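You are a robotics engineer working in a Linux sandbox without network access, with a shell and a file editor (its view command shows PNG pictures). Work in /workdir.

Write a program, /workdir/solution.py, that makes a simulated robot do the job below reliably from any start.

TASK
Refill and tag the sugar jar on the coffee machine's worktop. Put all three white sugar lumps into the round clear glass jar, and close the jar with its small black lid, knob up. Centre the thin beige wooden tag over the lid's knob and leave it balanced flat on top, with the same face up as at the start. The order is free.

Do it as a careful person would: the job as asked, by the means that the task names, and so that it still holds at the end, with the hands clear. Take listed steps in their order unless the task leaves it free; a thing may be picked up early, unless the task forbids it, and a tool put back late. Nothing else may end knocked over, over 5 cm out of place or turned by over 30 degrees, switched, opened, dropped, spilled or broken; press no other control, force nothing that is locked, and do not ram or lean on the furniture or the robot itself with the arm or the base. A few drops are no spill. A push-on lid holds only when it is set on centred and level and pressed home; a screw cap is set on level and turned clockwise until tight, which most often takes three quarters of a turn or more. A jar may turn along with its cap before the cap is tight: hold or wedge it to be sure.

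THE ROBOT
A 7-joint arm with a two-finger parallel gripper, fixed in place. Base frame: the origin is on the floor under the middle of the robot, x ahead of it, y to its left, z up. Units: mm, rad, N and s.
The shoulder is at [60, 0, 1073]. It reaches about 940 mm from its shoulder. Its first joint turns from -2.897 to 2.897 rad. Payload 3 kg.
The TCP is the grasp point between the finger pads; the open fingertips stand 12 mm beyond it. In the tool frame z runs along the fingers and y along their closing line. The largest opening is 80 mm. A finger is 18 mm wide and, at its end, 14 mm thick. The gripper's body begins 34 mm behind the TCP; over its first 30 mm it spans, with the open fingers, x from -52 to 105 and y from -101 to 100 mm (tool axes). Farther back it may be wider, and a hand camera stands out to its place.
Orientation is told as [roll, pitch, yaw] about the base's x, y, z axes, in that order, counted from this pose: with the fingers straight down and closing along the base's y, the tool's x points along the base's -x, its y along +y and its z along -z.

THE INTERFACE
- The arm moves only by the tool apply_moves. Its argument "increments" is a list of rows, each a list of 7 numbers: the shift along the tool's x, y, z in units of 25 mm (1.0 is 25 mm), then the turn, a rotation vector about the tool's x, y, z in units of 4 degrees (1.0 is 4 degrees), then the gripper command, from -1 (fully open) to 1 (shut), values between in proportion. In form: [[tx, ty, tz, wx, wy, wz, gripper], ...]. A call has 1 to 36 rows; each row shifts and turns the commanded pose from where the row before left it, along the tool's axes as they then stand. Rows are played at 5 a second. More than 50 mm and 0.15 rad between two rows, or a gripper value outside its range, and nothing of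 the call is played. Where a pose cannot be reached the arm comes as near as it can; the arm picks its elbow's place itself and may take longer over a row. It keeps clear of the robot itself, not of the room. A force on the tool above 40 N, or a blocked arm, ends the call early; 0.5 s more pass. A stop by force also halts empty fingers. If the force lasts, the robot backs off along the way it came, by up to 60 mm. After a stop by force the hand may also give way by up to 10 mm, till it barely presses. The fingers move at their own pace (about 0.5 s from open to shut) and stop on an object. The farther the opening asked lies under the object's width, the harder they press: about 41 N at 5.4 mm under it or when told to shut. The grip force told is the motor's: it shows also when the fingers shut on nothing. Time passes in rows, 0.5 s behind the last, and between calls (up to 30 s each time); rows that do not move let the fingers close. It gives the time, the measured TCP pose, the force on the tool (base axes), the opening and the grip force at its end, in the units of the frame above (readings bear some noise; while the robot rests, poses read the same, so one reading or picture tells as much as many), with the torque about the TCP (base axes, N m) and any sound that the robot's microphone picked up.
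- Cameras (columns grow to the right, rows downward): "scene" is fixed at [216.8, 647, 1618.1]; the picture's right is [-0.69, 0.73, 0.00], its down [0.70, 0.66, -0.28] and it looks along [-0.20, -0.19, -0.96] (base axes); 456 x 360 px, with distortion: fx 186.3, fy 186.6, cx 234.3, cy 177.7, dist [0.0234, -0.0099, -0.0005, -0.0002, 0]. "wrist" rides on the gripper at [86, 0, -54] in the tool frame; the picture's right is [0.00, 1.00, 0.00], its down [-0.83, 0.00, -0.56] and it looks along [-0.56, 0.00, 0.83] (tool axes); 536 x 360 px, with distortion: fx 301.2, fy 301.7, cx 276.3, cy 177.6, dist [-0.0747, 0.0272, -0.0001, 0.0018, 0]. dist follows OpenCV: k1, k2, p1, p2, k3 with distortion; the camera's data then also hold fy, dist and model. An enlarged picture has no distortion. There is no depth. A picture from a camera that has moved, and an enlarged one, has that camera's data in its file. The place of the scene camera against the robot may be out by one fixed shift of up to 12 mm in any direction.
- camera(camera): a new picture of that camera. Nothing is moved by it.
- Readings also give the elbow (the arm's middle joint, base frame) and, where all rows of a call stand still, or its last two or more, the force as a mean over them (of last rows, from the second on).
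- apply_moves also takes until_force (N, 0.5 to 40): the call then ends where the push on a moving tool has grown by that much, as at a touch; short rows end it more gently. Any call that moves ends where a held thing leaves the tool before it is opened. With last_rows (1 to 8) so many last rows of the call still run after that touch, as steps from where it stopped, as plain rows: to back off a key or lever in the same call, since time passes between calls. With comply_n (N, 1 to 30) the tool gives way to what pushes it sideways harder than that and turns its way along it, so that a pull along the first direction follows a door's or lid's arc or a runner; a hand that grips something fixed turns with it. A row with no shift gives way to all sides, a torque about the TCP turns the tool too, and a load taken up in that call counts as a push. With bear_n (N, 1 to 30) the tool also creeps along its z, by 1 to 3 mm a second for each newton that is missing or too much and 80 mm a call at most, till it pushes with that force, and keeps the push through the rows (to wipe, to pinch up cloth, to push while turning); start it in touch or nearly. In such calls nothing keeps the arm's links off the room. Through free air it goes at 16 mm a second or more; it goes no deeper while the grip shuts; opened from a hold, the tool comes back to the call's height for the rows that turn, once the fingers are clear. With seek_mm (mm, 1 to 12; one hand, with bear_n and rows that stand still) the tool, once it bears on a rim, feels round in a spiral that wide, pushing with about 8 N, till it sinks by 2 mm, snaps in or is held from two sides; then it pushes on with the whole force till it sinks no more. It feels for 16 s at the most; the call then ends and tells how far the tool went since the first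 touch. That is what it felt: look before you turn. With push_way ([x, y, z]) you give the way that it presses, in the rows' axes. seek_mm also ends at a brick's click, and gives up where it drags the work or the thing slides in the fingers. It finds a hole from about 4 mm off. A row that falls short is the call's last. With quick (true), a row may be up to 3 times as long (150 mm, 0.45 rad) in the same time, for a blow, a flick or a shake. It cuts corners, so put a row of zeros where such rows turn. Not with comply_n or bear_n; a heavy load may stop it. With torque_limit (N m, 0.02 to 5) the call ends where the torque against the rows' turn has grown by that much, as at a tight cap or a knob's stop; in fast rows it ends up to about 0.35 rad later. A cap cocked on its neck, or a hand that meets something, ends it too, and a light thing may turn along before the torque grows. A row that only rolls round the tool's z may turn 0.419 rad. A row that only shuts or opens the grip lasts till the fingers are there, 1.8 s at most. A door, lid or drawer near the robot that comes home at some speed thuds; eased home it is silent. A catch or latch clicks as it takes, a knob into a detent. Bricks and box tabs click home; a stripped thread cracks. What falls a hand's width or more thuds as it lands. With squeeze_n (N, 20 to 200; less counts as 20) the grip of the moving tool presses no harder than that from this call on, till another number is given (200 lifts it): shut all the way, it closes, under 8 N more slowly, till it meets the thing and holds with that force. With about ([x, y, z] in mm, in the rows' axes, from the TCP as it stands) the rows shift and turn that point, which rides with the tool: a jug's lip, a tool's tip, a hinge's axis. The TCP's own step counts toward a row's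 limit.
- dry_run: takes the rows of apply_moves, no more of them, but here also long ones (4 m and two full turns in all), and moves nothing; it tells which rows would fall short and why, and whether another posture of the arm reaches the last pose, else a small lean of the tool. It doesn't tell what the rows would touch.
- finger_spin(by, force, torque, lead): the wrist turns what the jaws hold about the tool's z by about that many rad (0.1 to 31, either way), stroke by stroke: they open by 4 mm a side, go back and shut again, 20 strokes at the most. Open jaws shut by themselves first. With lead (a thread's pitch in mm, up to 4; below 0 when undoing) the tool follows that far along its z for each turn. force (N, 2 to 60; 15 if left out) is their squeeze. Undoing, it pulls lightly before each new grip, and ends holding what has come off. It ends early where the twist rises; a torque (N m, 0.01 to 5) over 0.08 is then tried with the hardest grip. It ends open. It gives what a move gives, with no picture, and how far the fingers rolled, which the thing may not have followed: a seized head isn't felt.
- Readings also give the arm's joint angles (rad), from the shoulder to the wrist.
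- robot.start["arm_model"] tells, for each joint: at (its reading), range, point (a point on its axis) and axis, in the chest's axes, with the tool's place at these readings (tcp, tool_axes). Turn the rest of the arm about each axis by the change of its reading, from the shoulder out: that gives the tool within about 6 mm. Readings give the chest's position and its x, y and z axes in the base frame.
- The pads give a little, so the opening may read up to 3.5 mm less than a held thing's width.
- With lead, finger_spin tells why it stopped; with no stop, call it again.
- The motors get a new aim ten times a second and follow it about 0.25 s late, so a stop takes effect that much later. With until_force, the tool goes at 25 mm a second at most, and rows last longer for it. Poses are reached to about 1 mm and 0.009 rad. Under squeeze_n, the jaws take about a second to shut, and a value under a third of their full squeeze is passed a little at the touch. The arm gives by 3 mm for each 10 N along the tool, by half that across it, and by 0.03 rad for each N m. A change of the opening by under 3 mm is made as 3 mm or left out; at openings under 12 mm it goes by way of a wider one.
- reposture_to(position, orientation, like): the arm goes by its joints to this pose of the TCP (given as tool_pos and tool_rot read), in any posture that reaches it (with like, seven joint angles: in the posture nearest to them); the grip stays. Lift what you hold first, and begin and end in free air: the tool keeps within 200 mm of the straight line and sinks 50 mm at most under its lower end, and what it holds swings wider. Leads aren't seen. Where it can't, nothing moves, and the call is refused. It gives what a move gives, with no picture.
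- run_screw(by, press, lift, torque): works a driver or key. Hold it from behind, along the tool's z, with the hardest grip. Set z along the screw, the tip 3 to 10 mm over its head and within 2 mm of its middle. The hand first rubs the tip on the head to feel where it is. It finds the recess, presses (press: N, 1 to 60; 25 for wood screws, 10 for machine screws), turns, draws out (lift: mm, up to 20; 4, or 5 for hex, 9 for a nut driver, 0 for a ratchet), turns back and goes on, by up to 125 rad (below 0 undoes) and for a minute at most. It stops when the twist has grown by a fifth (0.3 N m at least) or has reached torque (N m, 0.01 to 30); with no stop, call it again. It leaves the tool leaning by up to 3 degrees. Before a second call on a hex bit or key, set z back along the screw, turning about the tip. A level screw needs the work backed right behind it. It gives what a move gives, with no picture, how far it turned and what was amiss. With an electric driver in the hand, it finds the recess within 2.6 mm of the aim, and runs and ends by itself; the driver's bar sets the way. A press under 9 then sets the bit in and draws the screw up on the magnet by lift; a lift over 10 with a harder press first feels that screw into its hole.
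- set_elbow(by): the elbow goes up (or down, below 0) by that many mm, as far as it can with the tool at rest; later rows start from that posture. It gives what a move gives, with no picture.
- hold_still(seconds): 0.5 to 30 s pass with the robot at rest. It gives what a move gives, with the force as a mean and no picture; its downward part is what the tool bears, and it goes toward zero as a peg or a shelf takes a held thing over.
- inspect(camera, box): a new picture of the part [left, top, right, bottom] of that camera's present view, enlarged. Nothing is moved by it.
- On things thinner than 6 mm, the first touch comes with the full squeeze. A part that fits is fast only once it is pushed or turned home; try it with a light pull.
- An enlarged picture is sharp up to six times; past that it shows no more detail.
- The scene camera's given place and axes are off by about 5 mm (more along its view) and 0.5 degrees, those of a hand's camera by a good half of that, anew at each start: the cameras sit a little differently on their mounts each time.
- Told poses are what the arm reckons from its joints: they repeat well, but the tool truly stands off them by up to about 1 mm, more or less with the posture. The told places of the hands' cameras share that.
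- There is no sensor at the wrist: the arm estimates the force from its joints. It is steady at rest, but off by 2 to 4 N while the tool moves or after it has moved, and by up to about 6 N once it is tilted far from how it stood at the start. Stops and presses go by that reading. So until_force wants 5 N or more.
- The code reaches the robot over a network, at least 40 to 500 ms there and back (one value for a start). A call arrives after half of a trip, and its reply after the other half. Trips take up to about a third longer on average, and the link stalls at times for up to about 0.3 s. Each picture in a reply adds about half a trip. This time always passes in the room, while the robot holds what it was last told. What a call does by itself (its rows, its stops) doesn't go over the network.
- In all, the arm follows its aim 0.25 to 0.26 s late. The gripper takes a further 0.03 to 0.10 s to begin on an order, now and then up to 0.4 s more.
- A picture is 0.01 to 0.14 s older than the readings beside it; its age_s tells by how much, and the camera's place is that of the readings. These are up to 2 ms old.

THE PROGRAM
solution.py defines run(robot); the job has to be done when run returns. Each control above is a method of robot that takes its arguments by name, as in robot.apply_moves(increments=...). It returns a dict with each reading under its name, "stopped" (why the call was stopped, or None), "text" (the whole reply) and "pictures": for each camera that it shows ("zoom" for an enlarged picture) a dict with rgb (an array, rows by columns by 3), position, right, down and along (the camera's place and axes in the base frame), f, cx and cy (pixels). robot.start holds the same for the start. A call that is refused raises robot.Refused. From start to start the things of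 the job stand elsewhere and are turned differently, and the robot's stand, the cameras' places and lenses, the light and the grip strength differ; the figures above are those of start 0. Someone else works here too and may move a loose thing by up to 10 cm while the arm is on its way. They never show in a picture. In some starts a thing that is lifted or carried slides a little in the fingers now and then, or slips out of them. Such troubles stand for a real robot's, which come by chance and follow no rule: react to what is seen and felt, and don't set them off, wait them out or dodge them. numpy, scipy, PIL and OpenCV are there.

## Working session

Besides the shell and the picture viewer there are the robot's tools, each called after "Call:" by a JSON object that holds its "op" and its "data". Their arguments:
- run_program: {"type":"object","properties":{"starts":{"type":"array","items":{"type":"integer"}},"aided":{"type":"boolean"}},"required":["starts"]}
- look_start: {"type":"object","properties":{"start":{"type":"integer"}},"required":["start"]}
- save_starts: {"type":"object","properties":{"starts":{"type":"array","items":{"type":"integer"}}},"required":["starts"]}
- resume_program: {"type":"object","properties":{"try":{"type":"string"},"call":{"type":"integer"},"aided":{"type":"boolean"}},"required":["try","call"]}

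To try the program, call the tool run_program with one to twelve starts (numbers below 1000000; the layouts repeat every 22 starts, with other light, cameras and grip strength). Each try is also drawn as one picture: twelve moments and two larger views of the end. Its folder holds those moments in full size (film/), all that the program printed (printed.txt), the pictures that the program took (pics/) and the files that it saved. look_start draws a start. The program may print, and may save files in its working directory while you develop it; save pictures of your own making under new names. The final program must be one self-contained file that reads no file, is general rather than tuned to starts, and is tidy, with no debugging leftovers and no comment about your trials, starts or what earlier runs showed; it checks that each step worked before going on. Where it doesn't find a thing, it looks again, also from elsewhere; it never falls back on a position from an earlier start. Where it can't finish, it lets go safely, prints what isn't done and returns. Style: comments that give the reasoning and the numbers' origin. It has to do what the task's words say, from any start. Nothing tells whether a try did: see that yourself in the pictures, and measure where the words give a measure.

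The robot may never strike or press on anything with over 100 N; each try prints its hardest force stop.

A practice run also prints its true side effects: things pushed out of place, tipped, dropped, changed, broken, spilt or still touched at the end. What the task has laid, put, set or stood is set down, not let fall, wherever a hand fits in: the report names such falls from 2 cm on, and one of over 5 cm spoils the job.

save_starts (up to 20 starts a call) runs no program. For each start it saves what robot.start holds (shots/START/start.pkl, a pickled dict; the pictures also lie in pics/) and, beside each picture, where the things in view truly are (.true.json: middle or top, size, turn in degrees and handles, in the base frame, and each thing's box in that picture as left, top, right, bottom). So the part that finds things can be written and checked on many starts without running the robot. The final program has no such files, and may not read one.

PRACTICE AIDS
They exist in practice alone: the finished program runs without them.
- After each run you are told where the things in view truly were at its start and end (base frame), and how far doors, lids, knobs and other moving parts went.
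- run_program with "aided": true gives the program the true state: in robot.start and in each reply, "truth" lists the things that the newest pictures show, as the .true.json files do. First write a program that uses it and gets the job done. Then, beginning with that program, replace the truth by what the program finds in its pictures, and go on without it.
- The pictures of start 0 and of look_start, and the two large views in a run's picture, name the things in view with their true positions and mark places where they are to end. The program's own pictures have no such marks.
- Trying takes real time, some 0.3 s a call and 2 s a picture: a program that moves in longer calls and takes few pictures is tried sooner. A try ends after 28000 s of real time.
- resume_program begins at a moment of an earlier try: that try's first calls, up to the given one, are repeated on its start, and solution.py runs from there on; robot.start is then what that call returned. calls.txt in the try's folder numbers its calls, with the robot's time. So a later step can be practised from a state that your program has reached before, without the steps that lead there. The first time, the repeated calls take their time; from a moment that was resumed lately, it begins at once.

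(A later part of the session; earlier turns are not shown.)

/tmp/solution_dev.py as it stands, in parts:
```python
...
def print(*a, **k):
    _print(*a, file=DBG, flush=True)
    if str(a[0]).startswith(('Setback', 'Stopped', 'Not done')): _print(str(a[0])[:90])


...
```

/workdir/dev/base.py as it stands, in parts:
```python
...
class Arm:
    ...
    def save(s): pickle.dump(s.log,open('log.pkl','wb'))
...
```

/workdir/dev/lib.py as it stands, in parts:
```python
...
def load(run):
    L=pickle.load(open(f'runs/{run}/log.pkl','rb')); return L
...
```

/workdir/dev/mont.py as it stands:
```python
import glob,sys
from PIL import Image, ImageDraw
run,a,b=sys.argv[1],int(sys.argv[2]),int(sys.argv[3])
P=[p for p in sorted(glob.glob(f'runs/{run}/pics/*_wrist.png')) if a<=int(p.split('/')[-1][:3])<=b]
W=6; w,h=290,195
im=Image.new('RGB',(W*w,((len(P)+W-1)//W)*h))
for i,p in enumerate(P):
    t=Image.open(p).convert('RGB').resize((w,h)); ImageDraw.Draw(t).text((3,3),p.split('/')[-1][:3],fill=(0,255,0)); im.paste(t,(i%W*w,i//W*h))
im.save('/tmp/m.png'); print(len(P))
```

Call:
{"op": "run_program", "data": {"starts": [192,193,194,195,196,197,198,199,200,201,202,203]}}

```text
start 192: the program ran to its end; ended at 466 s after 232 calls; force stops 0; side effects: none; picture: runs/062_start192/film.png
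truly, at the start (base frame, mm): sugar lump middle [343.0, 475.0, 921.0], turned -86.0 degrees; sugar lump jar middle [334.0, 664.0, 962.0], turned -12.0 degrees; sugar lump middle [519.0, 307.0, 921.0], turned -45.0 degrees; sugar jar lid middle [714.0, 347.0, 941.0], turned -45.0 degrees; wooden jar tag middle [578.0, 285.0, 917.0], turned -145.0 degrees
truly, at the end (base frame, mm): sugar lump middle [343.0, 663.0, 929.0], turned -38.0 degrees; sugar lump jar middle [334.0, 665.0, 962.0], turned -12.0 degrees; sugar lump middle [338.0, 648.0, 927.0], turned 61.0 degrees; sugar lump middle [350.0, 683.0, 927.0], turned -7.0 degrees; sugar jar lid middle [334.0, 665.0, 1022.0], turned -45.0 degrees; wooden jar tag middle [333.0, 664.0, 1042.0], turned 45.0 degrees; brew button middle [524.0, 553.0, 1114.0], slid to -0.0 (shut 0.0, open 3.0); brewer pod lid middle [581.0, 581.0, 1190.0], turned to -0.0 degrees (shut 0.0, open 85.0); brewer cup size dial middle [656.0, 546.0, 1119.0], turned to 0.0 degrees (shut 0.0, open 90.0); pod coffee brewer middle [643.0, 644.0, 1043.0], turned -45.0 degrees
truly, parts that move: brew button slides from 0 (shut) to 3 (open) mm: -0 at the start, -0 to -0 on the way, -0 at the end; brewer pod lid turns from 0 (shut) to 85 (open) degrees: -0 at the start, -0 to -0 on the way, -0 at the end; brewer cup size dial turns from 0 (shut) to 90 (open) degrees: 0 at the start, 0 to 0 on the way, 0 at the end; coffee corner cupboard left door turns from 0 (shut) to 100 (open) degrees: 0 at the start, 0 to 0 on the way, 0 at the end; coffee corner cupboard right door turns from 0 (shut) to 100 (open) degrees: 0 at the start, 0 to 0 on the way, 0 at the end; range front left knob turns from 0 (shut) to 270 (open) degrees: 0 at the start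, 0 to 0 on the way, 0 at the end; range back left knob turns from 0 (shut) to 270 (open) degrees: 0 at the start, 0 to 0 on the way, 0 at the end

start 193: the program ran to its end; ended at 648 s after 370 calls; force stops 0; side effects: none; picture: runs/062_start193/film.png
truly, at the start (base frame, mm): sugar lump middle [400.0, 455.0, 921.0], turned -47.0 degrees; sugar lump jar middle [219.0, 619.0, 962.0], turned 64.0 degrees; sugar lump middle [380.0, 689.0, 921.0], turned 156.0 degrees; sugar lump middle [445.0, 323.0, 921.0], turned -151.0 degrees; sugar jar lid middle [643.0, 346.0, 941.0], turned -45.0 degrees; wooden jar tag middle [546.0, 407.0, 917.0], turned -144.0 degrees; brew button middle [453.0, 552.0, 1114.0], slid to -0.0 (shut 0.0, open 3.0); brewer pod lid middle [510.0, 581.0, 1190.0], turned to -0.0 degrees (shut 0.0, open 85.0); brewer cup size dial middle [585.0, 546.0, 1119.0], turned to 0.0 degrees (shut 0.0, open 90.0)
truly, at the end (base frame, mm): sugar lump middle [210.0, 645.0, 929.0], turned 180.0 degrees; sugar lump jar middle [218.0, 621.0, 962.0], turned 62.0 degrees; sugar lump middle [192.0, 625.0, 929.0], turned 45.0 degrees; sugar lump middle [197.0, 604.0, 927.0], turned 36.0 degrees; sugar jar lid middle [218.0, 620.0, 1022.0], turned -44.0 degrees; wooden jar tag middle [217.0, 620.0, 1042.0], turned -135.0 degrees; brew button middle [453.0, 552.0, 1114.0], slid to -0.0 (shut 0.0, open 3.0); brewer pod lid middle [510.0, 581.0, 1190.0], turned to -0.0 degrees (shut 0.0, open 85.0); brewer cup size dial middle [585.0, 546.0, 1119.0], turned to 0.0 degrees (shut 0.0, open 90.0); pod coffee brewer middle [573.0, 643.0, 1043.0], turned -45.0 degrees
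truly, parts that move: brew button slides from 0 (shut) to 3 (open) mm: -0 at the start, -0 to -0 on the way, -0 at the end; brewer pod lid turns from 0 (shut) to 85 (open) degrees: -0 at the start, -0 to -0 on the way, -0 at the end; brewer cup size dial turns from 0 (shut) to 90 (open) degrees: 0 at the start, 0 to 0 on the way, 0 at the end; coffee corner cupboard right door turns from 0 (shut) to 100 (open) degrees: 0 at the start, 0 to 0 on the way, 0 at the end
Setback: the arm stopped in row 26: the held thing left the tool; the commanded pose is now the measured one.
Setback: the arm stopped in row 10: the held thing left the tool; the commanded pose is now the measured one.
Setback: the arm stopped in row 4: the held thing left the tool; the commanded pose is now the measured one.

start 194: the program ran to its end; ended at 421 s after 232 calls; force stops 0; side effects: none; picture: runs/062_start194/film.png
truly, at the start (base frame, mm): sugar lump middle [441.0, 327.0, 921.0], turned 104.0 degrees; sugar lump jar middle [267.0, 611.0, 962.0], turned 98.0 degrees; sugar lump middle [313.0, 469.0, 921.0], turned 36.0 degrees; sugar lump middle [409.0, 344.0, 921.0], turned 119.0 degrees; sugar jar lid middle [643.0, 346.0, 941.0], turned -45.0 degrees; wooden jar tag middle [417.0, 430.0, 917.0], turned -48.0 degrees; brewer pod lid middle [510.0, 581.0, 1190.0], turned to -0.0 degrees (shut 0.0, open 85.0); brew button middle [453.0, 552.0, 1114.0], slid to -0.0 (shut 0.0, open 3.0); brewer cup size dial middle [585.0, 546.0, 1119.0], turned to 0.0 degrees (shut 0.0, open 90.0); pod coffee brewer middle [573.0, 643.0, 1043.0], turned -45.0 degrees
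truly, at the end (base frame, mm): sugar lump middle [269.0, 625.0, 929.0], turned 10.0 degrees; sugar lump jar middle [268.0, 611.0, 962.0], turned 97.0 degrees; sugar lump middle [264.0, 605.0, 929.0], turned -41.0 degrees; sugar lump middle [247.0, 598.0, 927.0], turned 170.0 degrees; sugar jar lid middle [268.0, 611.0, 1022.0], turned -45.0 degrees; wooden jar tag middle [268.0, 610.0, 1042.0], turned -135.0 degrees; brew button middle [453.0, 552.0, 1114.0], slid to -0.0 (shut 0.0, open 3.0); brewer pod lid middle [510.0, 581.0, 1190.0], turned to -0.0 degrees (shut 0.0, open 85.0); brewer cup size dial middle [585.0, 546.0, 1119.0], turned to 0.0 degrees (shut 0.0, open 90.0); pod coffee brewer middle [573.0, 643.0, 1043.0], turned -45.0 degrees
truly, parts that move: brewer pod lid turns from 0 (shut) to 85 (open) degrees: -0 at the start, -0 to -0 on the way, -0 at the end; brew button slides from 0 (shut) to 3 (open) mm: -0 at the start, -0 to -0 on the way, -0 at the end; brewer cup size dial turns from 0 (shut) to 90 (open) degrees: 0 at the start, 0 to 0 on the way, 0 at the end; coffee corner cupboard left door turns from 0 (shut) to 100 (open) degrees: 0 at the start, 0 to 0 on the way, 0 at the end; coffee corner cupboard right door turns from 0 (shut) to 100 (open) degrees: 0 at the start, 0 to 0 on the way, 0 at the end; range front left knob turns from 0 (shut) to 270 (open) degrees: 0 at the start, 0 to 0 on the way, 0 at the end; range back left knob turns from 0 (shut) to 270 (open) degrees: 0 at the start, 0 to 0 on the way, 0 at the end

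start 195: the program ran to its end; ended at 616 s after 333 calls; force stops 0; side effects: none; picture: runs/062_start195/film.png
truly, at the start (base frame, mm): sugar lump middle [389.0, 421.0, 921.0], turned -136.0 degrees; sugar lump jar middle [322.0, 708.0, 962.0], turned -93.0 degrees; sugar lump middle [396.0, 496.0, 921.0], turned -33.0 degrees; sugar lump middle [298.0, 482.0, 921.0], turned -50.0 degrees; sugar jar lid middle [643.0, 346.0, 941.0], turned -45.0 degrees; wooden jar tag middle [485.0, 389.0, 917.0], turned -7.0 degrees; brew button middle [453.0, 552.0, 1114.0], slid to -0.0 (shut 0.0, open 3.0); brewer pod lid middle [510.0, 581.0, 1190.0], turned to -0.0 degrees (shut 0.0, open 85.0)
truly, at the end (base frame, mm): sugar lump middle [303.0, 695.0, 929.0], turned -9.0 degrees; sugar lump jar middle [322.0, 708.0, 962.0], turned -92.0 degrees; sugar lump middle [314.0, 711.0, 927.0], turned -50.0 degrees; sugar lump middle [325.0, 723.0, 927.0], turned -48.0 degrees; sugar jar lid middle [322.0, 708.0, 1022.0], turned -45.0 degrees; wooden jar tag middle [322.0, 708.0, 1042.0], turned -135.0 degrees; brew button middle [453.0, 552.0, 1114.0], slid to -0.0 (shut 0.0, open 3.0); brewer pod lid middle [510.0, 581.0, 1190.0], turned to -0.0 degrees (shut 0.0, open 85.0); brewer cup size dial middle [585.0, 546.0, 1119.0], turned to 0.0 degrees (shut 0.0, open 90.0); pod coffee brewer middle [573.0, 643.0, 1043.0], turned -45.0 degrees
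truly, parts that move: brew button slides from 0 (shut) to 3 (open) mm: -0 at the start, -0 to -0 on the way, -0 at the end; brewer pod lid turns from 0 (shut) to 85 (open) degrees: -0 at the start, -0 to -0 on the way, -0 at the end; brewer cup size dial turns from 0 (shut) to 90 (open) degrees: 0 at the start, 0 to 0 on the way, 0 at the end; coffee corner cupboard left door turns from 0 (shut) to 100 (open) degrees: 0 at the start, 0 to 0 on the way, 0 at the end; range front left knob turns from 0 (shut) to 270 (open) degrees: 0 at the start, 0 to 0 on the way, 0 at the end; range back left knob turns from 0 (shut) to 270 (open) degrees: 0 at the start, 0 to 0 on the way, 0 at the end; coffee corner cupboard right door turns from 0 (shut) to 100 (open) degrees: 0 at the start, 0 to 0 on the way, 0 at the end
Setback: the arm stopped in row 10: the held thing left the tool; the commanded pose is now the measured one.
Setback: the arm stopped in row 4: the held thing left the tool; the commanded pose is now the measured one.

start 196: the program ran to its end; ended at 448 s after 253 calls; force stops 0; side effects: none; picture: runs/062_start196/film.png
truly, at the start (base frame, mm): sugar lump middle [321.0, 588.0, 921.0], turned -28.0 degrees; sugar lump jar middle [194.0, 588.0, 962.0], turned -149.0 degrees; sugar lump middle [374.0, 514.0, 921.0], turned -132.0 degrees; sugar lump middle [286.0, 468.0, 921.0], turned 91.0 degrees; sugar jar lid middle [608.0, 382.0, 941.0], turned -45.0 degrees; wooden jar tag middle [450.0, 317.0, 917.0], turned 163.0 degrees; brew button middle [418.0, 588.0, 1114.0], slid to -0.0 (shut 0.0, open 3.0)
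truly, at the end (base frame, mm): sugar lump middle [187.0, 604.0, 929.0], turned -172.0 degrees; sugar lump jar middle [195.0, 588.0, 962.0], turned -150.0 degrees; sugar lump middle [207.0, 591.0, 929.0], turned -113.0 degrees; sugar lump middle [181.0, 567.0, 927.0], turned 151.0 degrees; sugar jar lid middle [195.0, 588.0, 1022.0], turned -45.0 degrees; wooden jar tag middle [194.0, 587.0, 1042.0], turned 45.0 degrees; brew button middle [418.0, 588.0, 1114.0], slid to -0.0 (shut 0.0, open 3.0); brewer pod lid middle [475.0, 616.0, 1190.0], turned to -0.0 degrees (shut 0.0, open 85.0); brewer cup size dial middle [550.0, 581.0, 1119.0], turned to 0.0 degrees (shut 0.0, open 90.0); pod coffee brewer middle [537.0, 679.0, 1043.0], turned -45.0 degrees
truly, parts that move: brew button slides from 0 (shut) to 3 (open) mm: -0 at the start, -0 to -0 on the way, -0 at the end; brewer pod lid turns from 0 (shut) to 85 (open) degrees: -0 at the start, -0 to -0 on the way, -0 at the end; brewer cup size dial turns from 0 (shut) to 90 (open) degrees: 0 at the start, 0 to 0 on the way, 0 at the end; coffee corner cupboard left door turns from 0 (shut) to 100 (open) degrees: 0 at the start, 0 to 0 on the way, 0 at the end

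start 197: the program ran to its end; ended at 777 s after 464 calls; force stops 0; side effects: none; picture: runs/062_start197/film.png
truly, at the start (base frame, mm): sugar lump jar middle [301.0, 628.0, 962.0], turned -3.0 degrees; sugar jar lid middle [608.0, 311.0, 941.0], turned -45.0 degrees; wooden jar tag middle [513.0, 379.0, 917.0], turned -154.0 degrees
truly, at the end (base frame, mm): sugar lump middle [279.0, 626.0, 927.0], turned -145.0 degrees; sugar lump jar middle [301.0, 629.0, 962.0], turned -2.0 degrees; sugar lump middle [298.0, 628.0, 927.0], turned -165.0 degrees; sugar lump middle [322.0, 640.0, 927.0], turned 152.0 degrees; sugar jar lid middle [572.0, 250.0, 938.0], turned -52.0 degrees; wooden jar tag middle [513.0, 379.0, 917.0], turned -154.0 degrees; brew button middle [418.0, 517.0, 1114.0], slid to -0.0 (shut 0.0, open 3.0); brewer pod lid middle [475.0, 546.0, 1190.0], turned to -0.0 degrees (shut 0.0, open 85.0); brewer cup size dial middle [550.0, 511.0, 1119.0], turned to 0.0 degrees (shut 0.0, open 90.0); pod coffee brewer middle [537.0, 608.0, 1043.0], turned -45.0 degrees
truly, parts that move: brew button slides from 0 (shut) to 3 (open) mm: -0 at the start, -0 to -0 on the way, -0 at the end; brewer pod lid turns from 0 (shut) to 85 (open) degrees: -0 at the start, -0 to -0 on the way, -0 at the end; brewer cup size dial turns from 0 (shut) to 90 (open) degrees: 0 at the start, 0 to 0 on the way, 0 at the end; range front left knob turns from 0 (shut) to 270 (open) degrees: 0 at the start, 0 to 0 on the way, 0 at the end; coffee corner cupboard right door turns from 0 (shut) to 100 (open) degrees: 0 at the start, 0 to 0 on the way, 0 at the end; range back left knob turns from 0 (shut) to 270 (open) degrees: 0 at the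 start, 0 to 0 on the way, 0 at the end
Setback: the arm stopped in row 6: the held thing left the tool; the commanded pose is now the measured one.
Setback: the lid is no longer where it was.
Setback: the lid is no longer where it was.
Setback: the lid is no longer where it was.
Setback: the fingers met something on the way to the lid.
Setback: the lid is no longer where it was.
Setback: the lid is no longer where it was.
Setback: the lid is no longer where it was.
Setback: the arm stopped in row 4: the held thing left the tool; the commanded pose is now the measured one.
Setback: the fingers met something on the way to the lid.
Setback: the lid is no longer where it was.
Setback: the lid is no longer where it was.
Not done: the jar isn't closed.
Not done: the tag isn't on the knob.

start 198: the program ran to its end; ended at 536 s after 307 calls; force stops 0; side effects: none; picture: runs/062_start198/film.png
truly, at the start (base frame, mm): sugar lump middle [228.0, 568.0, 921.0], turned 118.0 degrees; sugar lump jar middle [274.0, 669.0, 962.0], turned -162.0 degrees; sugar lump middle [496.0, 404.0, 921.0], turned -25.0 degrees; sugar lump middle [536.0, 177.0, 921.0], turned -48.0 degrees; sugar jar lid middle [608.0, 311.0, 941.0], turned -45.0 degrees; wooden jar tag middle [456.0, 330.0, 917.0], turned -105.0 degrees; cork coaster middle [608.0, 311.0, 919.0], turned -45.0 degrees
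truly, at the end (base frame, mm): sugar lump middle [272.0, 670.0, 927.0], turned 145.0 degrees; sugar lump jar middle [274.0, 669.0, 962.0], turned -162.0 degrees; sugar lump middle [261.0, 649.0, 929.0], turned 83.0 degrees; sugar lump middle [290.0, 648.0, 929.0], turned 83.0 degrees; sugar jar lid middle [274.0, 669.0, 1022.0], turned -45.0 degrees; wooden jar tag middle [273.0, 669.0, 1042.0], turned -135.0 degrees; brew button middle [418.0, 517.0, 1114.0], slid to -0.0 (shut 0.0, open 3.0); brewer pod lid middle [475.0, 546.0, 1190.0], turned to -0.0 degrees (shut 0.0, open 85.0); brewer cup size dial middle [550.0, 511.0, 1119.0], turned to 0.0 degrees (shut 0.0, open 90.0); pod coffee brewer middle [537.0, 608.0, 1043.0], turned -45.0 degrees
truly, parts that move: brew button slides from 0 (shut) to 3 (open) mm: -0 at the start, -0 to -0 on the way, -0 at the end; brewer pod lid turns from 0 (shut) to 85 (open) degrees: -0 at the start, -0 to -0 on the way, -0 at the end; brewer cup size dial turns from 0 (shut) to 90 (open) degrees: 0 at the start, 0 to 0 on the way, 0 at the end; coffee corner cupboard left door turns from 0 (shut) to 100 (open) degrees: 0 at the start, 0 to 0 on the way, 0 at the end; coffee corner cupboard right door turns from 0 (shut) to 100 (open) degrees: 0 at the start, 0 to 0 on the way, 0 at the end; range front left knob turns from 0 (shut) to 270 (open) degrees: 0 at the start, 0 to 0 on the way, 0 at the end; range back left knob turns from 0 (shut) to 270 (open) degrees: 0 at the start, 0 to 0 on the way, 0 at the end
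Setback: the arm stopped in row 19: the held thing left the tool; the commanded pose is now the measured one.

start 199: the program ran to its end; ended at 423 s after 251 calls; force stops 0; side effects: none; picture: runs/062_start199/film.png
truly, at the start (base frame, mm): sugar lump middle [173.0, 700.0, 921.0], turned -77.0 degrees; sugar lump jar middle [204.0, 599.0, 962.0], turned -176.0 degrees; sugar lump middle [298.0, 659.0, 921.0], turned 64.0 degrees; sugar lump middle [321.0, 451.0, 921.0], turned -120.0 degrees; sugar jar lid middle [573.0, 346.0, 941.0], turned -45.0 degrees; wooden jar tag middle [408.0, 405.0, 917.0], turned 86.0 degrees; brew button middle [383.0, 552.0, 1114.0], slid to -0.0 (shut 0.0, open 3.0); brewer pod lid middle [440.0, 581.0, 1190.0], turned to -0.0 degrees (shut 0.0, open 85.0)
truly, at the end (base frame, mm): sugar lump middle [198.0, 596.0, 927.0], turned 6.0 degrees; sugar lump jar middle [204.0, 600.0, 962.0], turned -178.0 degrees; sugar lump middle [217.0, 619.0, 929.0], turned 156.0 degrees; sugar lump middle [219.0, 590.0, 929.0], turned -86.0 degrees; sugar jar lid middle [204.0, 600.0, 1022.0], turned -49.0 degrees; wooden jar tag middle [203.0, 600.0, 1042.0], turned 45.0 degrees; brew button middle [383.0, 552.0, 1114.0], slid to -0.0 (shut 0.0, open 3.0); brewer pod lid middle [440.0, 581.0, 1190.0], turned to -0.0 degrees (shut 0.0, open 85.0); brewer cup size dial middle [515.0, 546.0, 1119.0], turned to 0.0 degrees (shut 0.0, open 90.0); pod coffee brewer middle [502.0, 643.0, 1043.0], turned -45.0 degrees
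truly, parts that move: brew button slides from 0 (shut) to 3 (open) mm: -0 at the start, -0 to -0 on the way, -0 at the end; brewer pod lid turns from 0 (shut) to 85 (open) degrees: -0 at the start, -0 to -0 on the way, -0 at the end; brewer cup size dial turns from 0 (shut) to 90 (open) degrees: 0 at the start, 0 to 0 on the way, 0 at the end

start 200: the program ran to its end; ended at 661 s after 322 calls; force stops 0; side effects: brewer was pushed out of place; mug wall doorR was changed; picture: runs/062_start200/film.png
truly, at the start (base frame, mm): sugar lump middle [597.0, 5.0, 921.0], turned -9.0 degrees; sugar lump jar middle [575.0, 201.0, 962.0], turned 4.0 degrees; sugar lump middle [548.0, -21.0, 921.0], turned 45.0 degrees; sugar lump middle [763.0, -150.0, 921.0], turned 70.0 degrees; sugar jar lid middle [650.0, -260.0, 941.0], turned -90.0 degrees; wooden jar tag middle [500.0, -149.0, 917.0], turned -82.0 degrees; brewer pod lid middle [722.0, 0.0, 1190.0], turned to -0.0 degrees (shut 0.0, open 85.0)
truly, at the end (base frame, mm): sugar lump middle [550.0, 194.0, 927.0], turned -165.0 degrees; sugar lump jar middle [576.0, 202.0, 962.0], turned 5.0 degrees; sugar lump middle [566.0, 202.0, 927.0], turned 30.0 degrees; sugar lump middle [593.0, 209.0, 929.0], turned -16.0 degrees; sugar jar lid middle [575.0, 202.0, 1022.0], turned -94.0 degrees; wooden jar tag middle [575.0, 201.0, 1042.0], turned -178.0 degrees; brewer pod lid middle [724.0, 115.0, 1190.0], turned to -0.0 degrees (shut 0.0, open 85.0); brewer cup size dial middle [716.0, 32.0, 1119.0], turned to 0.0 degrees (shut 0.0, open 90.0); pod coffee brewer middle [804.0, 77.0, 1043.0], turned -115.0 degrees
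truly, parts that move: brewer pod lid turns from 0 (shut) to 85 (open) degrees: -0 at the start, -0 to -0 on the way, -0 at the end; brewer cup size dial turns from 0 (shut) to 90 (open) degrees: 0 at the start, 0 to 0 on the way, 0 at the end; brew button slides from 0 (shut) to 3 (open) mm: -0 at the start, -0 to -0 on the way, -0 at the end; range front left knob turns from 0 (shut) to 270 (open) degrees: 0 at the start, 0 to 0 on the way, 0 at the end; range back left knob turns from 0 (shut) to 270 (open) degrees: 0 at the start, 0 to 0 on the way, 0 at the end; coffee corner cupboard right door turns from 0 (shut) to 100 (open) degrees: 0 at the start, 0 to 0 on the way, 0 at the end
Setback: the tag is no longer where it was.
Setback: the arm stopped in row 6: the held thing left the tool; the commanded pose is now the measured one.

start 201: the program ran to its end; ended at 445 s after 272 calls; force stops 0; side effects: none; picture: runs/062_start201/film.png
truly, at the start (base frame, mm): sugar lump middle [404.0, 672.0, 921.0], turned -46.0 degrees; sugar lump jar middle [347.0, 507.0, 962.0], turned 57.0 degrees; sugar lump middle [479.0, 334.0, 921.0], turned 117.0 degrees; sugar lump middle [460.0, 289.0, 921.0], turned 74.0 degrees; sugar jar lid middle [679.0, 311.0, 941.0], turned -45.0 degrees; wooden jar tag middle [547.0, 244.0, 917.0], turned -180.0 degrees; brew button middle [489.0, 517.0, 1114.0], slid to -0.0 (shut 0.0, open 3.0); brewer pod lid middle [546.0, 546.0, 1190.0], turned to -0.0 degrees (shut 0.0, open 85.0)
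truly, at the end (base frame, mm): sugar lump middle [348.0, 508.0, 927.0], turned -45.0 degrees; sugar lump jar middle [348.0, 507.0, 962.0], turned 58.0 degrees; sugar lump middle [344.0, 489.0, 929.0], turned 119.0 degrees; sugar lump middle [349.0, 527.0, 929.0], turned 152.0 degrees; sugar jar lid middle [346.0, 508.0, 1022.0], turned -42.0 degrees; wooden jar tag middle [346.0, 508.0, 1042.0], turned 45.0 degrees; brew button middle [489.0, 517.0, 1114.0], slid to -0.0 (shut 0.0, open 3.0); brewer pod lid middle [546.0, 546.0, 1190.0], turned to -0.0 degrees (shut 0.0, open 85.0); brewer cup size dial middle [621.0, 511.0, 1119.0], turned to 0.0 degrees (shut 0.0, open 90.0); pod coffee brewer middle [608.0, 608.0, 1043.0], turned -45.0 degrees
truly, parts that move: brew button slides from 0 (shut) to 3 (open) mm: -0 at the start, -0 to -0 on the way, -0 at the end; brewer pod lid turns from 0 (shut) to 85 (open) degrees: -0 at the start, -0 to -0 on the way, -0 at the end; brewer cup size dial turns from 0 (shut) to 90 (open) degrees: 0 at the start, 0 to 0 on the way, 0 at the end; coffee corner cupboard right door turns from 0 (shut) to 100 (open) degrees: 0 at the start, 0 to 0 on the way, 0 at the end
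Setback: the arm stopped in row 4: the held thing left the tool; the commanded pose is now the measured one.

start 202: the program ran to its end; ended at 416 s after 218 calls; force stops 0; side effects: none; picture: runs/062_start202/film.png
truly, at the start (base frame, mm): sugar lump middle [583.0, 496.0, 921.0], turned -12.0 degrees; sugar lump jar middle [269.0, 595.0, 962.0], turned -173.0 degrees; sugar lump middle [426.0, 651.0, 921.0], turned 39.0 degrees; sugar lump middle [487.0, 424.0, 921.0], turned -154.0 degrees; sugar jar lid middle [679.0, 382.0, 941.0], turned -45.0 degrees; wooden jar tag middle [593.0, 322.0, 917.0], turned -28.0 degrees; brew button middle [489.0, 588.0, 1114.0], slid to -0.0 (shut 0.0, open 3.0); brewer pod lid middle [546.0, 616.0, 1190.0], turned to -0.0 degrees (shut 0.0, open 85.0); brewer cup size dial middle [621.0, 581.0, 1119.0], turned to 0.0 degrees (shut 0.0, open 90.0)
truly, at the end (base frame, mm): sugar lump middle [264.0, 572.0, 929.0], turned -30.0 degrees; sugar lump jar middle [270.0, 595.0, 962.0], turned -174.0 degrees; sugar lump middle [258.0, 599.0, 929.0], turned -30.0 degrees; sugar lump middle [283.0, 589.0, 927.0], turned 73.0 degrees; sugar jar lid middle [271.0, 596.0, 1022.0], turned -45.0 degrees; wooden jar tag middle [271.0, 595.0, 1042.0], turned -135.0 degrees; brew button middle [489.0, 588.0, 1114.0], slid to -0.0 (shut 0.0, open 3.0); brewer pod lid middle [546.0, 616.0, 1190.0], turned to -0.0 degrees (shut 0.0, open 85.0); brewer cup size dial middle [621.0, 581.0, 1119.0], turned to 0.0 degrees (shut 0.0, open 90.0); pod coffee brewer middle [608.0, 679.0, 1043.0], turned -45.0 degrees
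truly, parts that move: brew button slides from 0 (shut) to 3 (open) mm: -0 at the start, -0 to -0 on the way, -0 at the end; brewer pod lid turns from 0 (shut) to 85 (open) degrees: -0 at the start, -0 to -0 on the way, -0 at the end; brewer cup size dial turns from 0 (shut) to 90 (open) degrees: 0 at the start, 0 to 0 on the way, 0 at the end; coffee corner cupboard right door turns from 0 (shut) to 100 (open) degrees: 0 at the start, 0 to 0 on the way, 0 at the end

start 203: the program ran to its end; ended at 408 s after 221 calls; force stops 0; side effects: none; picture: runs/062_start203/film.png
truly, at the start (base frame, mm): sugar lump middle [480.0, 377.0, 921.0], turned 99.0 degrees; sugar lump jar middle [270.0, 618.0, 962.0], turned -43.0 degrees; sugar lump middle [538.0, 368.0, 921.0], turned -172.0 degrees; sugar lump middle [423.0, 626.0, 921.0], turned 18.0 degrees; sugar jar lid middle [679.0, 382.0, 941.0], turned -45.0 degrees; wooden jar tag middle [573.0, 446.0, 917.0], turned -46.0 degrees; brew button middle [489.0, 588.0, 1114.0], slid to -0.0 (shut 0.0, open 3.0); brewer pod lid middle [546.0, 616.0, 1190.0], turned to -0.0 degrees (shut 0.0, open 85.0); pod coffee brewer middle [608.0, 679.0, 1043.0], turned -45.0 degrees
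truly, at the end (base frame, mm): sugar lump middle [273.0, 619.0, 927.0], turned 135.0 degrees; sugar lump jar middle [270.0, 620.0, 962.0], turned -42.0 degrees; sugar lump middle [253.0, 623.0, 929.0], turned -129.0 degrees; sugar lump middle [281.0, 633.0, 929.0], turned -57.0 degrees; sugar jar lid middle [270.0, 620.0, 1022.0], turned -42.0 degrees; wooden jar tag middle [269.0, 619.0, 1042.0], turned -135.0 degrees; brew button middle [489.0, 588.0, 1114.0], slid to -0.0 (shut 0.0, open 3.0); brewer pod lid middle [546.0, 616.0, 1190.0], turned to -0.0 degrees (shut 0.0, open 85.0); brewer cup size dial middle [621.0, 581.0, 1119.0], turned to 0.0 degrees (shut 0.0, open 90.0); pod coffee brewer middle [608.0, 679.0, 1043.0], turned -45.0 degrees
truly, parts that move: brew button slides from 0 (shut) to 3 (open) mm: -0 at the start, -0 to -0 on the way, -0 at the end; brewer pod lid turns from 0 (shut) to 85 (open) degrees: -0 at the start, -0 to -0 on the way, -0 at the end; brewer cup size dial turns from 0 (shut) to 90 (open) degrees: 0 at the start, 0 to 0 on the way, 0 at the end; coffee corner cupboard right door turns from 0 (shut) to 100 (open) degrees: 0 at the start, 0 to 0 on the way, 0 at the end
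```

View /workdir/runs/062_start200/film.png

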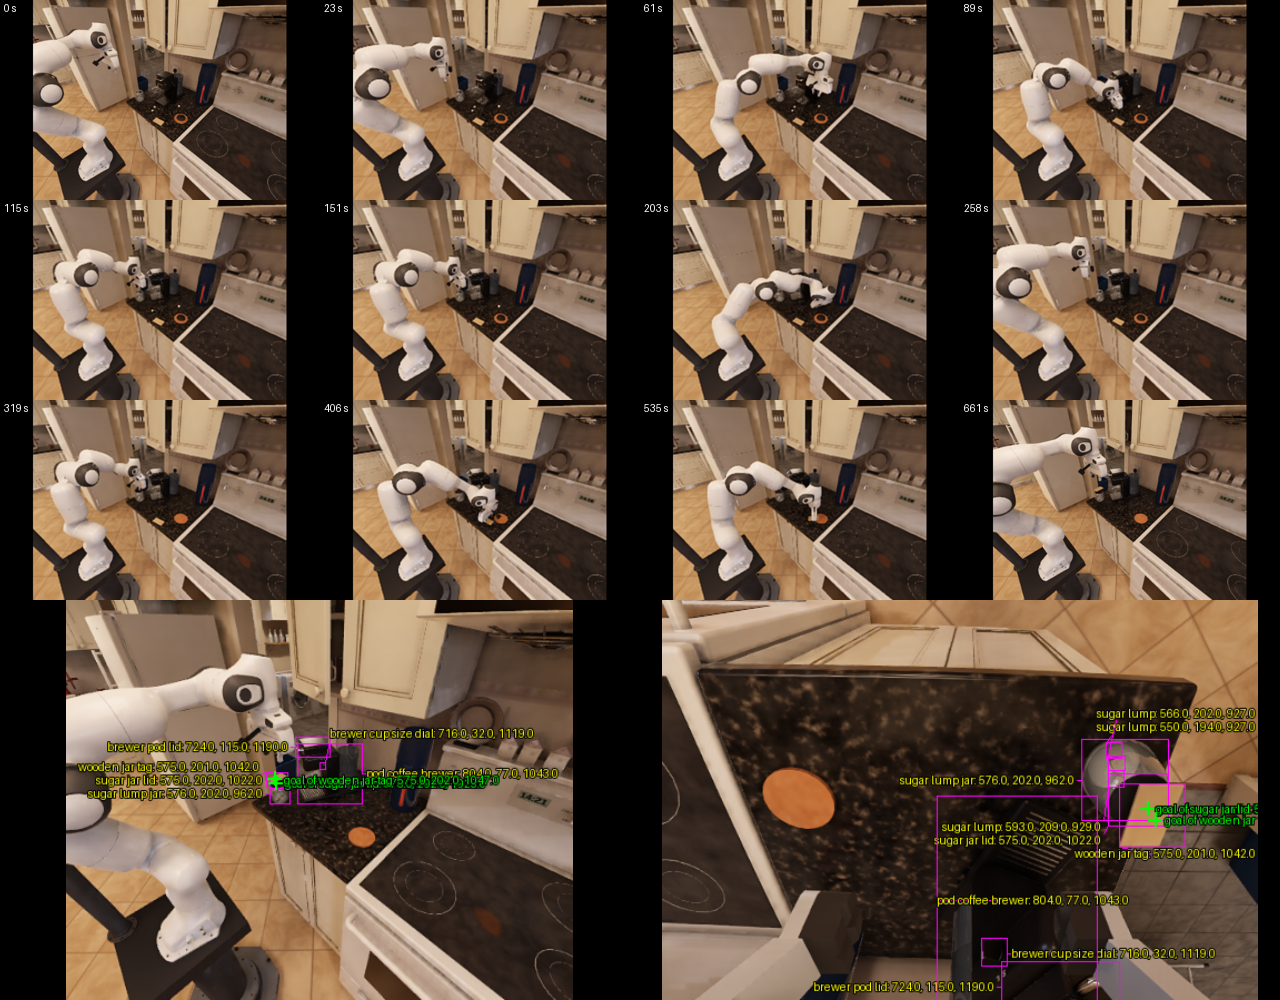

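```bash
cd /workdir; grep -v "apply_moves\|hold_still\|camera\|dry_run" runs/062_start200/calls.txt; ls runs/062_start200/film; python3 dev/mont.py 062_start200 140 400
```

```text
00_0s.png
01_23s.png
02_61s.png
03_89s.png
04_115s.png
05_151s.png
06_203s.png
07_258s.png
08_319s.png
09_406s.png
10_535s.png
11_661s.png
30
```

View /tmp/m.png

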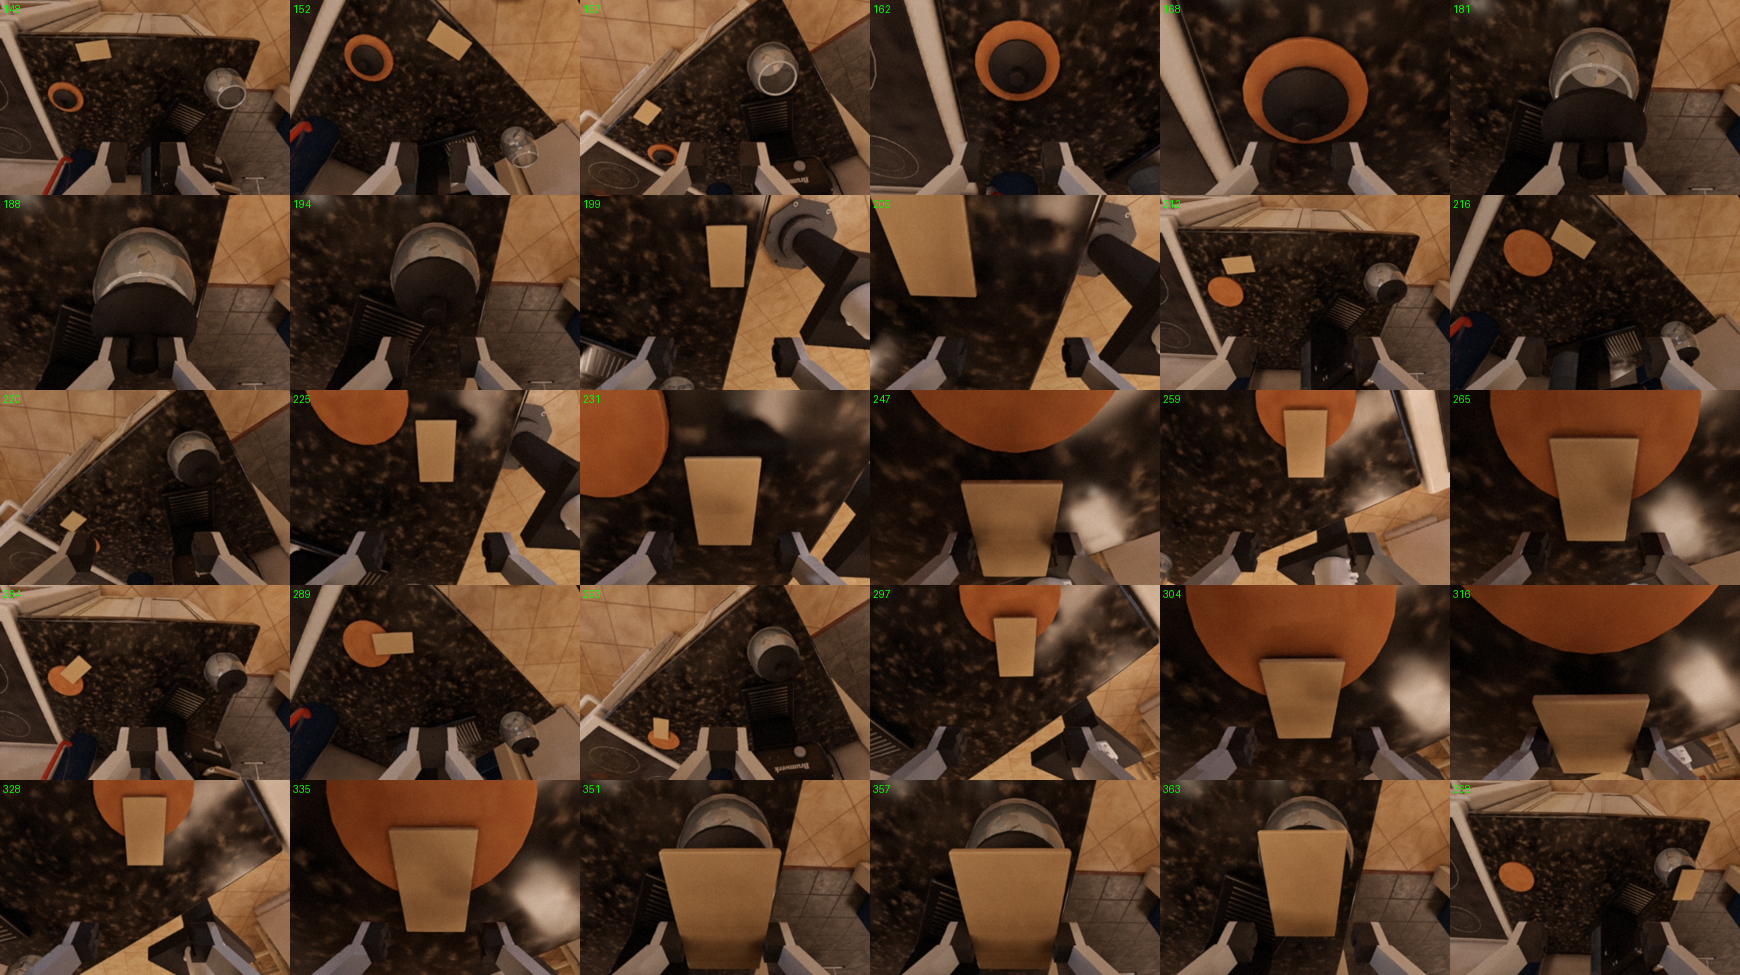

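```bash
cd /workdir && sed -n 1,45p runs/062_start200/calls.txt | tr '\n' '|'; python3 dev/mont.py 062_start200 0 75; ls runs/062_start200/pics | head -40 | grep png | tr '\n' ' '; for f in $(ls runs/062_start200/pics/*wrist.json | head -12); do python3 -c "
import json,sys; j=json.load(open('$f')); print('$f'[-14:-11], j['position'], j['along'])"; done
```

```text
1 0.7 s dry_run|2 3.6 s apply_moves|3 5.0 s hold_still|4 5.4 s camera|5 6.7 s dry_run|6 9.8 s apply_moves|7 11.2 s hold_still|8 11.6 s camera|9 12.2 s dry_run|10 14.9 s apply_moves|11 16.3 s hold_still|12 16.7 s camera|13 17.4 s dry_run|14 21.3 s apply_moves|15 22.6 s hold_still|16 23.1 s camera|17 29.5 s dry_run|18 32.8 s apply_moves|19 34.2 s hold_still|20 34.6 s camera|21 35.3 s dry_run|22 38.0 s apply_moves|23 39.4 s hold_still|24 39.8 s camera|25 40.4 s dry_run|26 43.5 s apply_moves|27 44.9 s hold_still|28 45.3 s camera|29 60.7 s apply_moves|30 63.6 s apply_moves|31 65.0 s hold_still|32 65.4 s camera|33 70.9 s apply_moves|34 72.3 s hold_still|35 73.6 s apply_moves|36 75.0 s hold_still|37 76.3 s hold_still|38 76.7 s camera|39 78.1 s apply_moves|40 79.5 s hold_still|41 80.7 s apply_moves|42 82.0 s hold_still|43 86.0 s apply_moves|44 88.7 s apply_moves|45 92.2 s apply_moves|12
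000_scene.png 000_wrist.png 005_wrist.png 010_wrist.png 015_wrist.png 020_wrist.png 025_wrist.png 030_wrist.png 036_wrist.png 041_wrist.png 049_wrist.png 062_wrist.png 067_wrist.png 077_wrist.png 084_wrist.png 097_wrist.png 104_wrist.png 114_wrist.png 121_wrist.png 134_wrist.png 000 [297.3, 207.3, 1347.4] [0.5633, 0.0016, -0.8262]
005 [350.8, 186.2, 1328.1] [0.6571, 0.4258, -0.6221]
010 [335.4, 2.4, 1335.1] [0.5643, -0.0092, -0.8255]
015 [414.2, -224.2, 1269.3] [0.4294, 0.3566, -0.8297]
020 [400.5, 227.1, 1270.1] [0.4217, -0.3647, -0.8302]
025 [554.3, 154.4, 1222.7] [0.2953, 0.0206, -0.9552]
030 [409.9, 5.4, 1136.5] [0.8102, 0.0482, -0.5842]
036 [576.8, -205.7, 1223.1] [0.2894, 0.0204, -0.957]
041 [513.5, 18.1, 1117.6] [0.5605, -0.0908, -0.8233]
049 [513.0, 18.8, 1014.8] [0.5561, -0.0904, -0.8262]
062 [491.2, 198.9, 1118.7] [0.5613, 0.0171, -0.8274]
067 [490.1, 198.4, 1088.4] [0.5614, 0.017, -0.8274]
```

View /tmp/m.png

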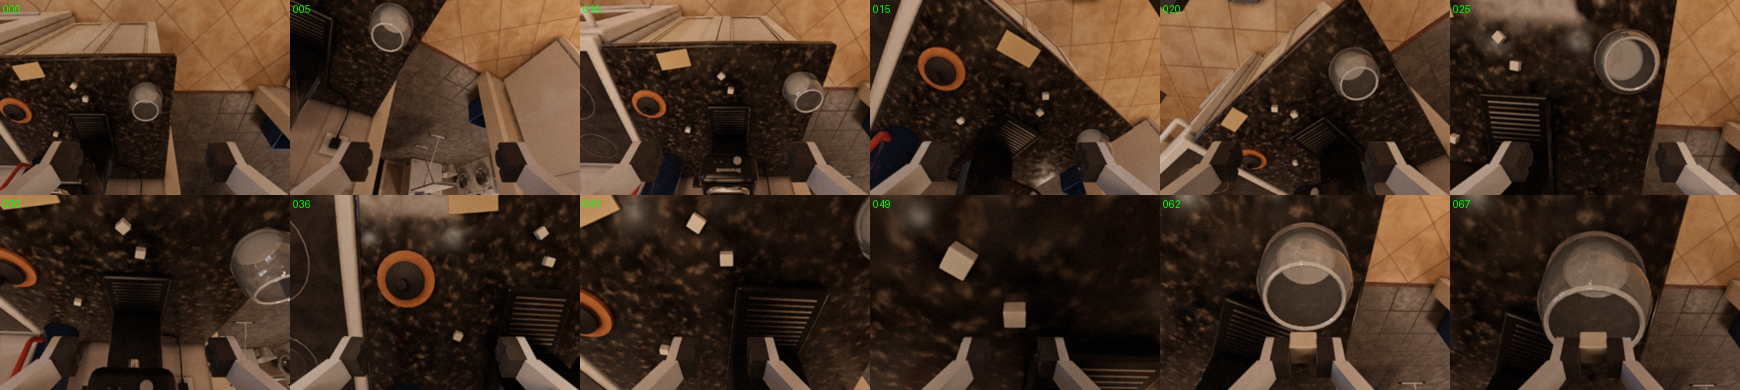

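```bash
cd /workdir && sed -n 43,58p runs/062_start200/calls.txt | tr '\n' '|'; cat > solution.py <<'E'
def run(robot):
    s = robot.start
    print(s["text"][:900])
    robot.camera(camera="wrist"); robot.camera(camera="scene")
E
python3 - <<'E'
from PIL import Image
import glob
F=sorted(glob.glob('/workdir/runs/062_start200/film/*.png'))[:6]
ims=[Image.open(f) for f in F]; w,h=ims[0].size; print(w,h)
W=Image.new('RGB',(3*w,2*h))
for i,m in enumerate(ims): W.paste(m,(i%3*w,i//3*h))
W.save('/tmp/m.png')
E
```

```text
43 86.0 s apply_moves|44 88.7 s apply_moves|45 92.2 s apply_moves|46 96.3 s apply_moves|47 97.7 s hold_still|48 98.1 s camera|49 100.7 s apply_moves|50 102.1 s hold_still|51 103.5 s hold_still|52 103.8 s camera|53 107.4 s apply_moves|54 109.3 s apply_moves|55 111.2 s apply_moves|56 113.3 s apply_moves|57 115.3 s apply_moves|58 118.2 s apply_moves|640 400
```

View /tmp/m.png

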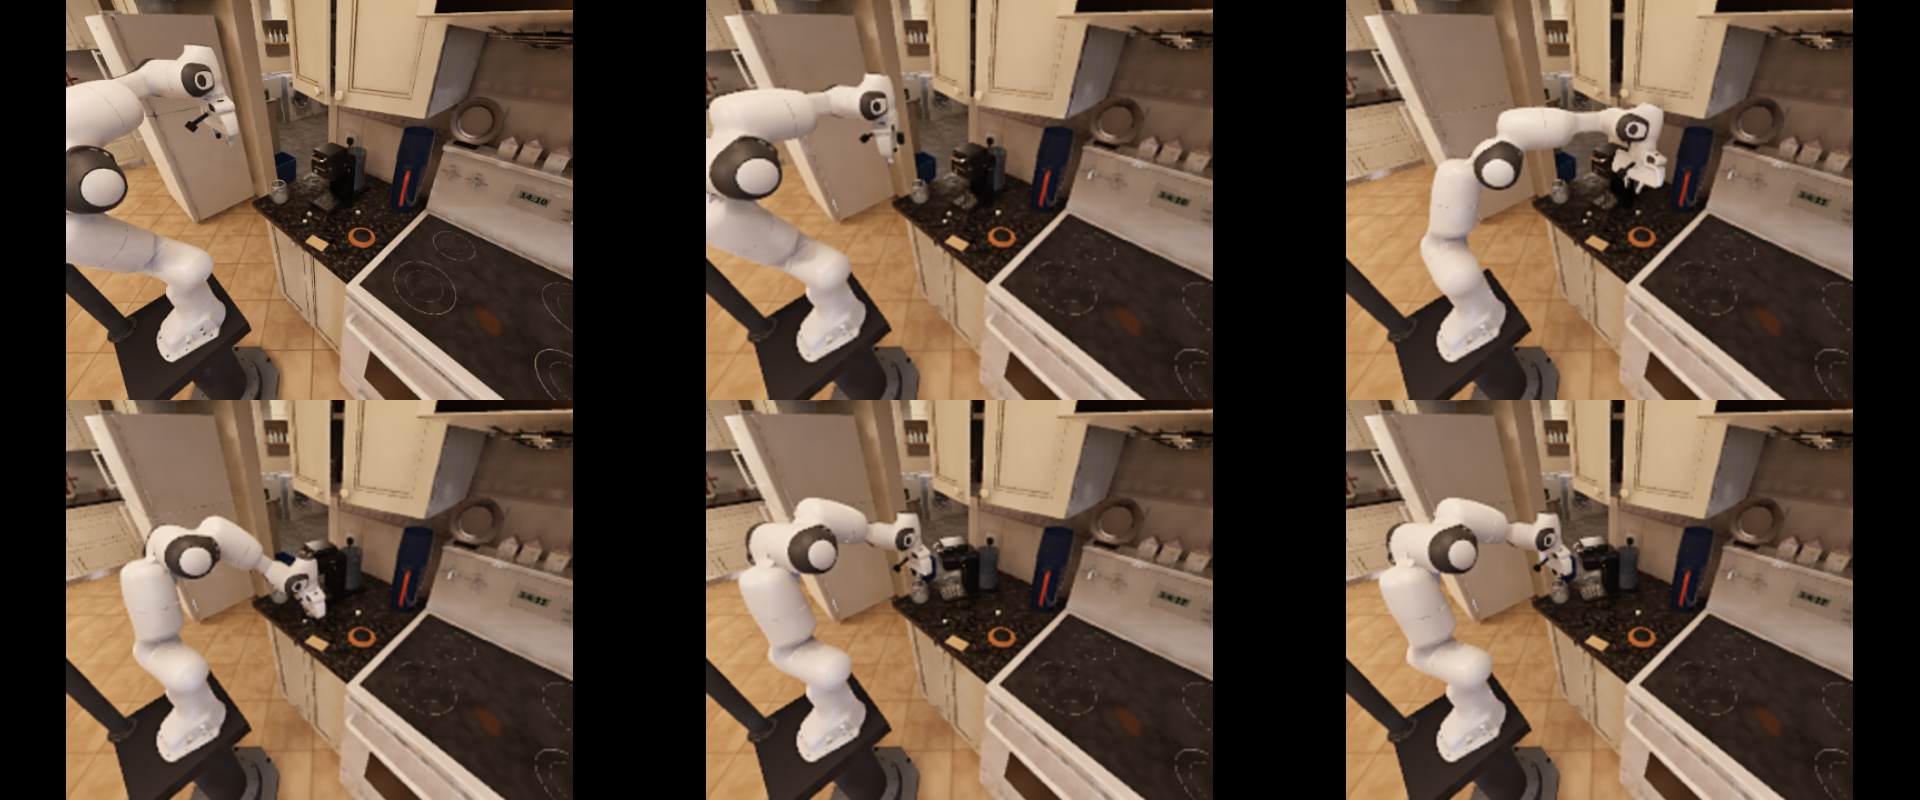

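Call:
{"op": "resume_program", "data": {"try": "062_start200", "call": 45}}

```text
start 200: the program ran to its end; ended at 94 s after 2 calls; force stops 0; side effects: mug wall doorR was changed; sugar lump is still touched; brewer is still touched; picture: runs/063_start200/film.png
truly, at the start (base frame, mm): sugar lump middle [597.0, 5.0, 921.0], turned -9.0 degrees; sugar lump jar middle [575.0, 201.0, 962.0], turned 4.0 degrees; sugar lump middle [548.0, -21.0, 921.0], turned 45.0 degrees; sugar lump middle [763.0, -150.0, 921.0], turned 70.0 degrees; sugar jar lid middle [650.0, -260.0, 941.0], turned -90.0 degrees; wooden jar tag middle [500.0, -149.0, 917.0], turned -82.0 degrees; brewer pod lid middle [722.0, 0.0, 1190.0], turned to -0.0 degrees (shut 0.0, open 85.0)
truly, at the end (base frame, mm): sugar lump middle [596.0, 6.0, 1055.0], turned -9.0 degrees; sugar lump jar middle [575.0, 201.0, 962.0], turned 4.0 degrees; sugar lump middle [548.0, -21.0, 921.0], turned 45.0 degrees; sugar lump middle [763.0, -150.0, 921.0], turned 70.0 degrees; sugar jar lid middle [650.0, -260.0, 941.0], turned -90.0 degrees; wooden jar tag middle [500.0, -149.0, 917.0], turned -82.0 degrees; brewer cup size dial middle [729.0, -19.0, 1119.0], turned to 0.0 degrees (shut 0.0, open 90.0); brewer pod lid middle [721.0, 64.0, 1190.0], turned to -0.0 degrees (shut 0.0, open 85.0); pod coffee brewer middle [806.0, 42.0, 1043.0], turned -104.0 degrees; cork coaster middle [650.0, -260.0, 919.0], turned -90.0 degrees; brewer water tank middle [901.0, 18.0, 1033.0], turned -104.0 degrees; water pitcher middle [937.0, -273.0, 1100.0], turned -70.0 degrees
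truly, parts that move: brewer pod lid turns from 0 (shut) to 85 (open) degrees: -0 at the start, -0 to -0 on the way, -0 at the end; brewer cup size dial turns from 0 (shut) to 90 (open) degrees: 0 at the start, 0 to 0 on the way, 0 at the end; range front left knob turns from 0 (shut) to 270 (open) degrees: 0 at the start, 0 to 0 on the way, 0 at the end
time_s: 92.2
tool_pos: [596.8, 5.2, 1064.5]
tool_rot: [0.0, -0.003, -0.155]
ft_force: [-0.1, 0.6, -0.1]
mean force: [-0.41, 0.43, 0.37]
ft_torque: [-0.21, 0.07, 0.01]
gripper_width: 15.2
gripper_force: 20.6
joint angles: [0.232, -0.028, -0.222, 2.119, -0.007, 1.045, 0.169]
elbow: [133.9, -1.1, 1390.9]
joints allow a turn about the tool's z of: [1.745, -3.665]
chest position: [0.0, -0.0, 1073.0]
chest axes: [[1.0, 0.0, 0.0], [0.0, 1.0, 0.0], [0.0, 0.0, 1.0]]
```

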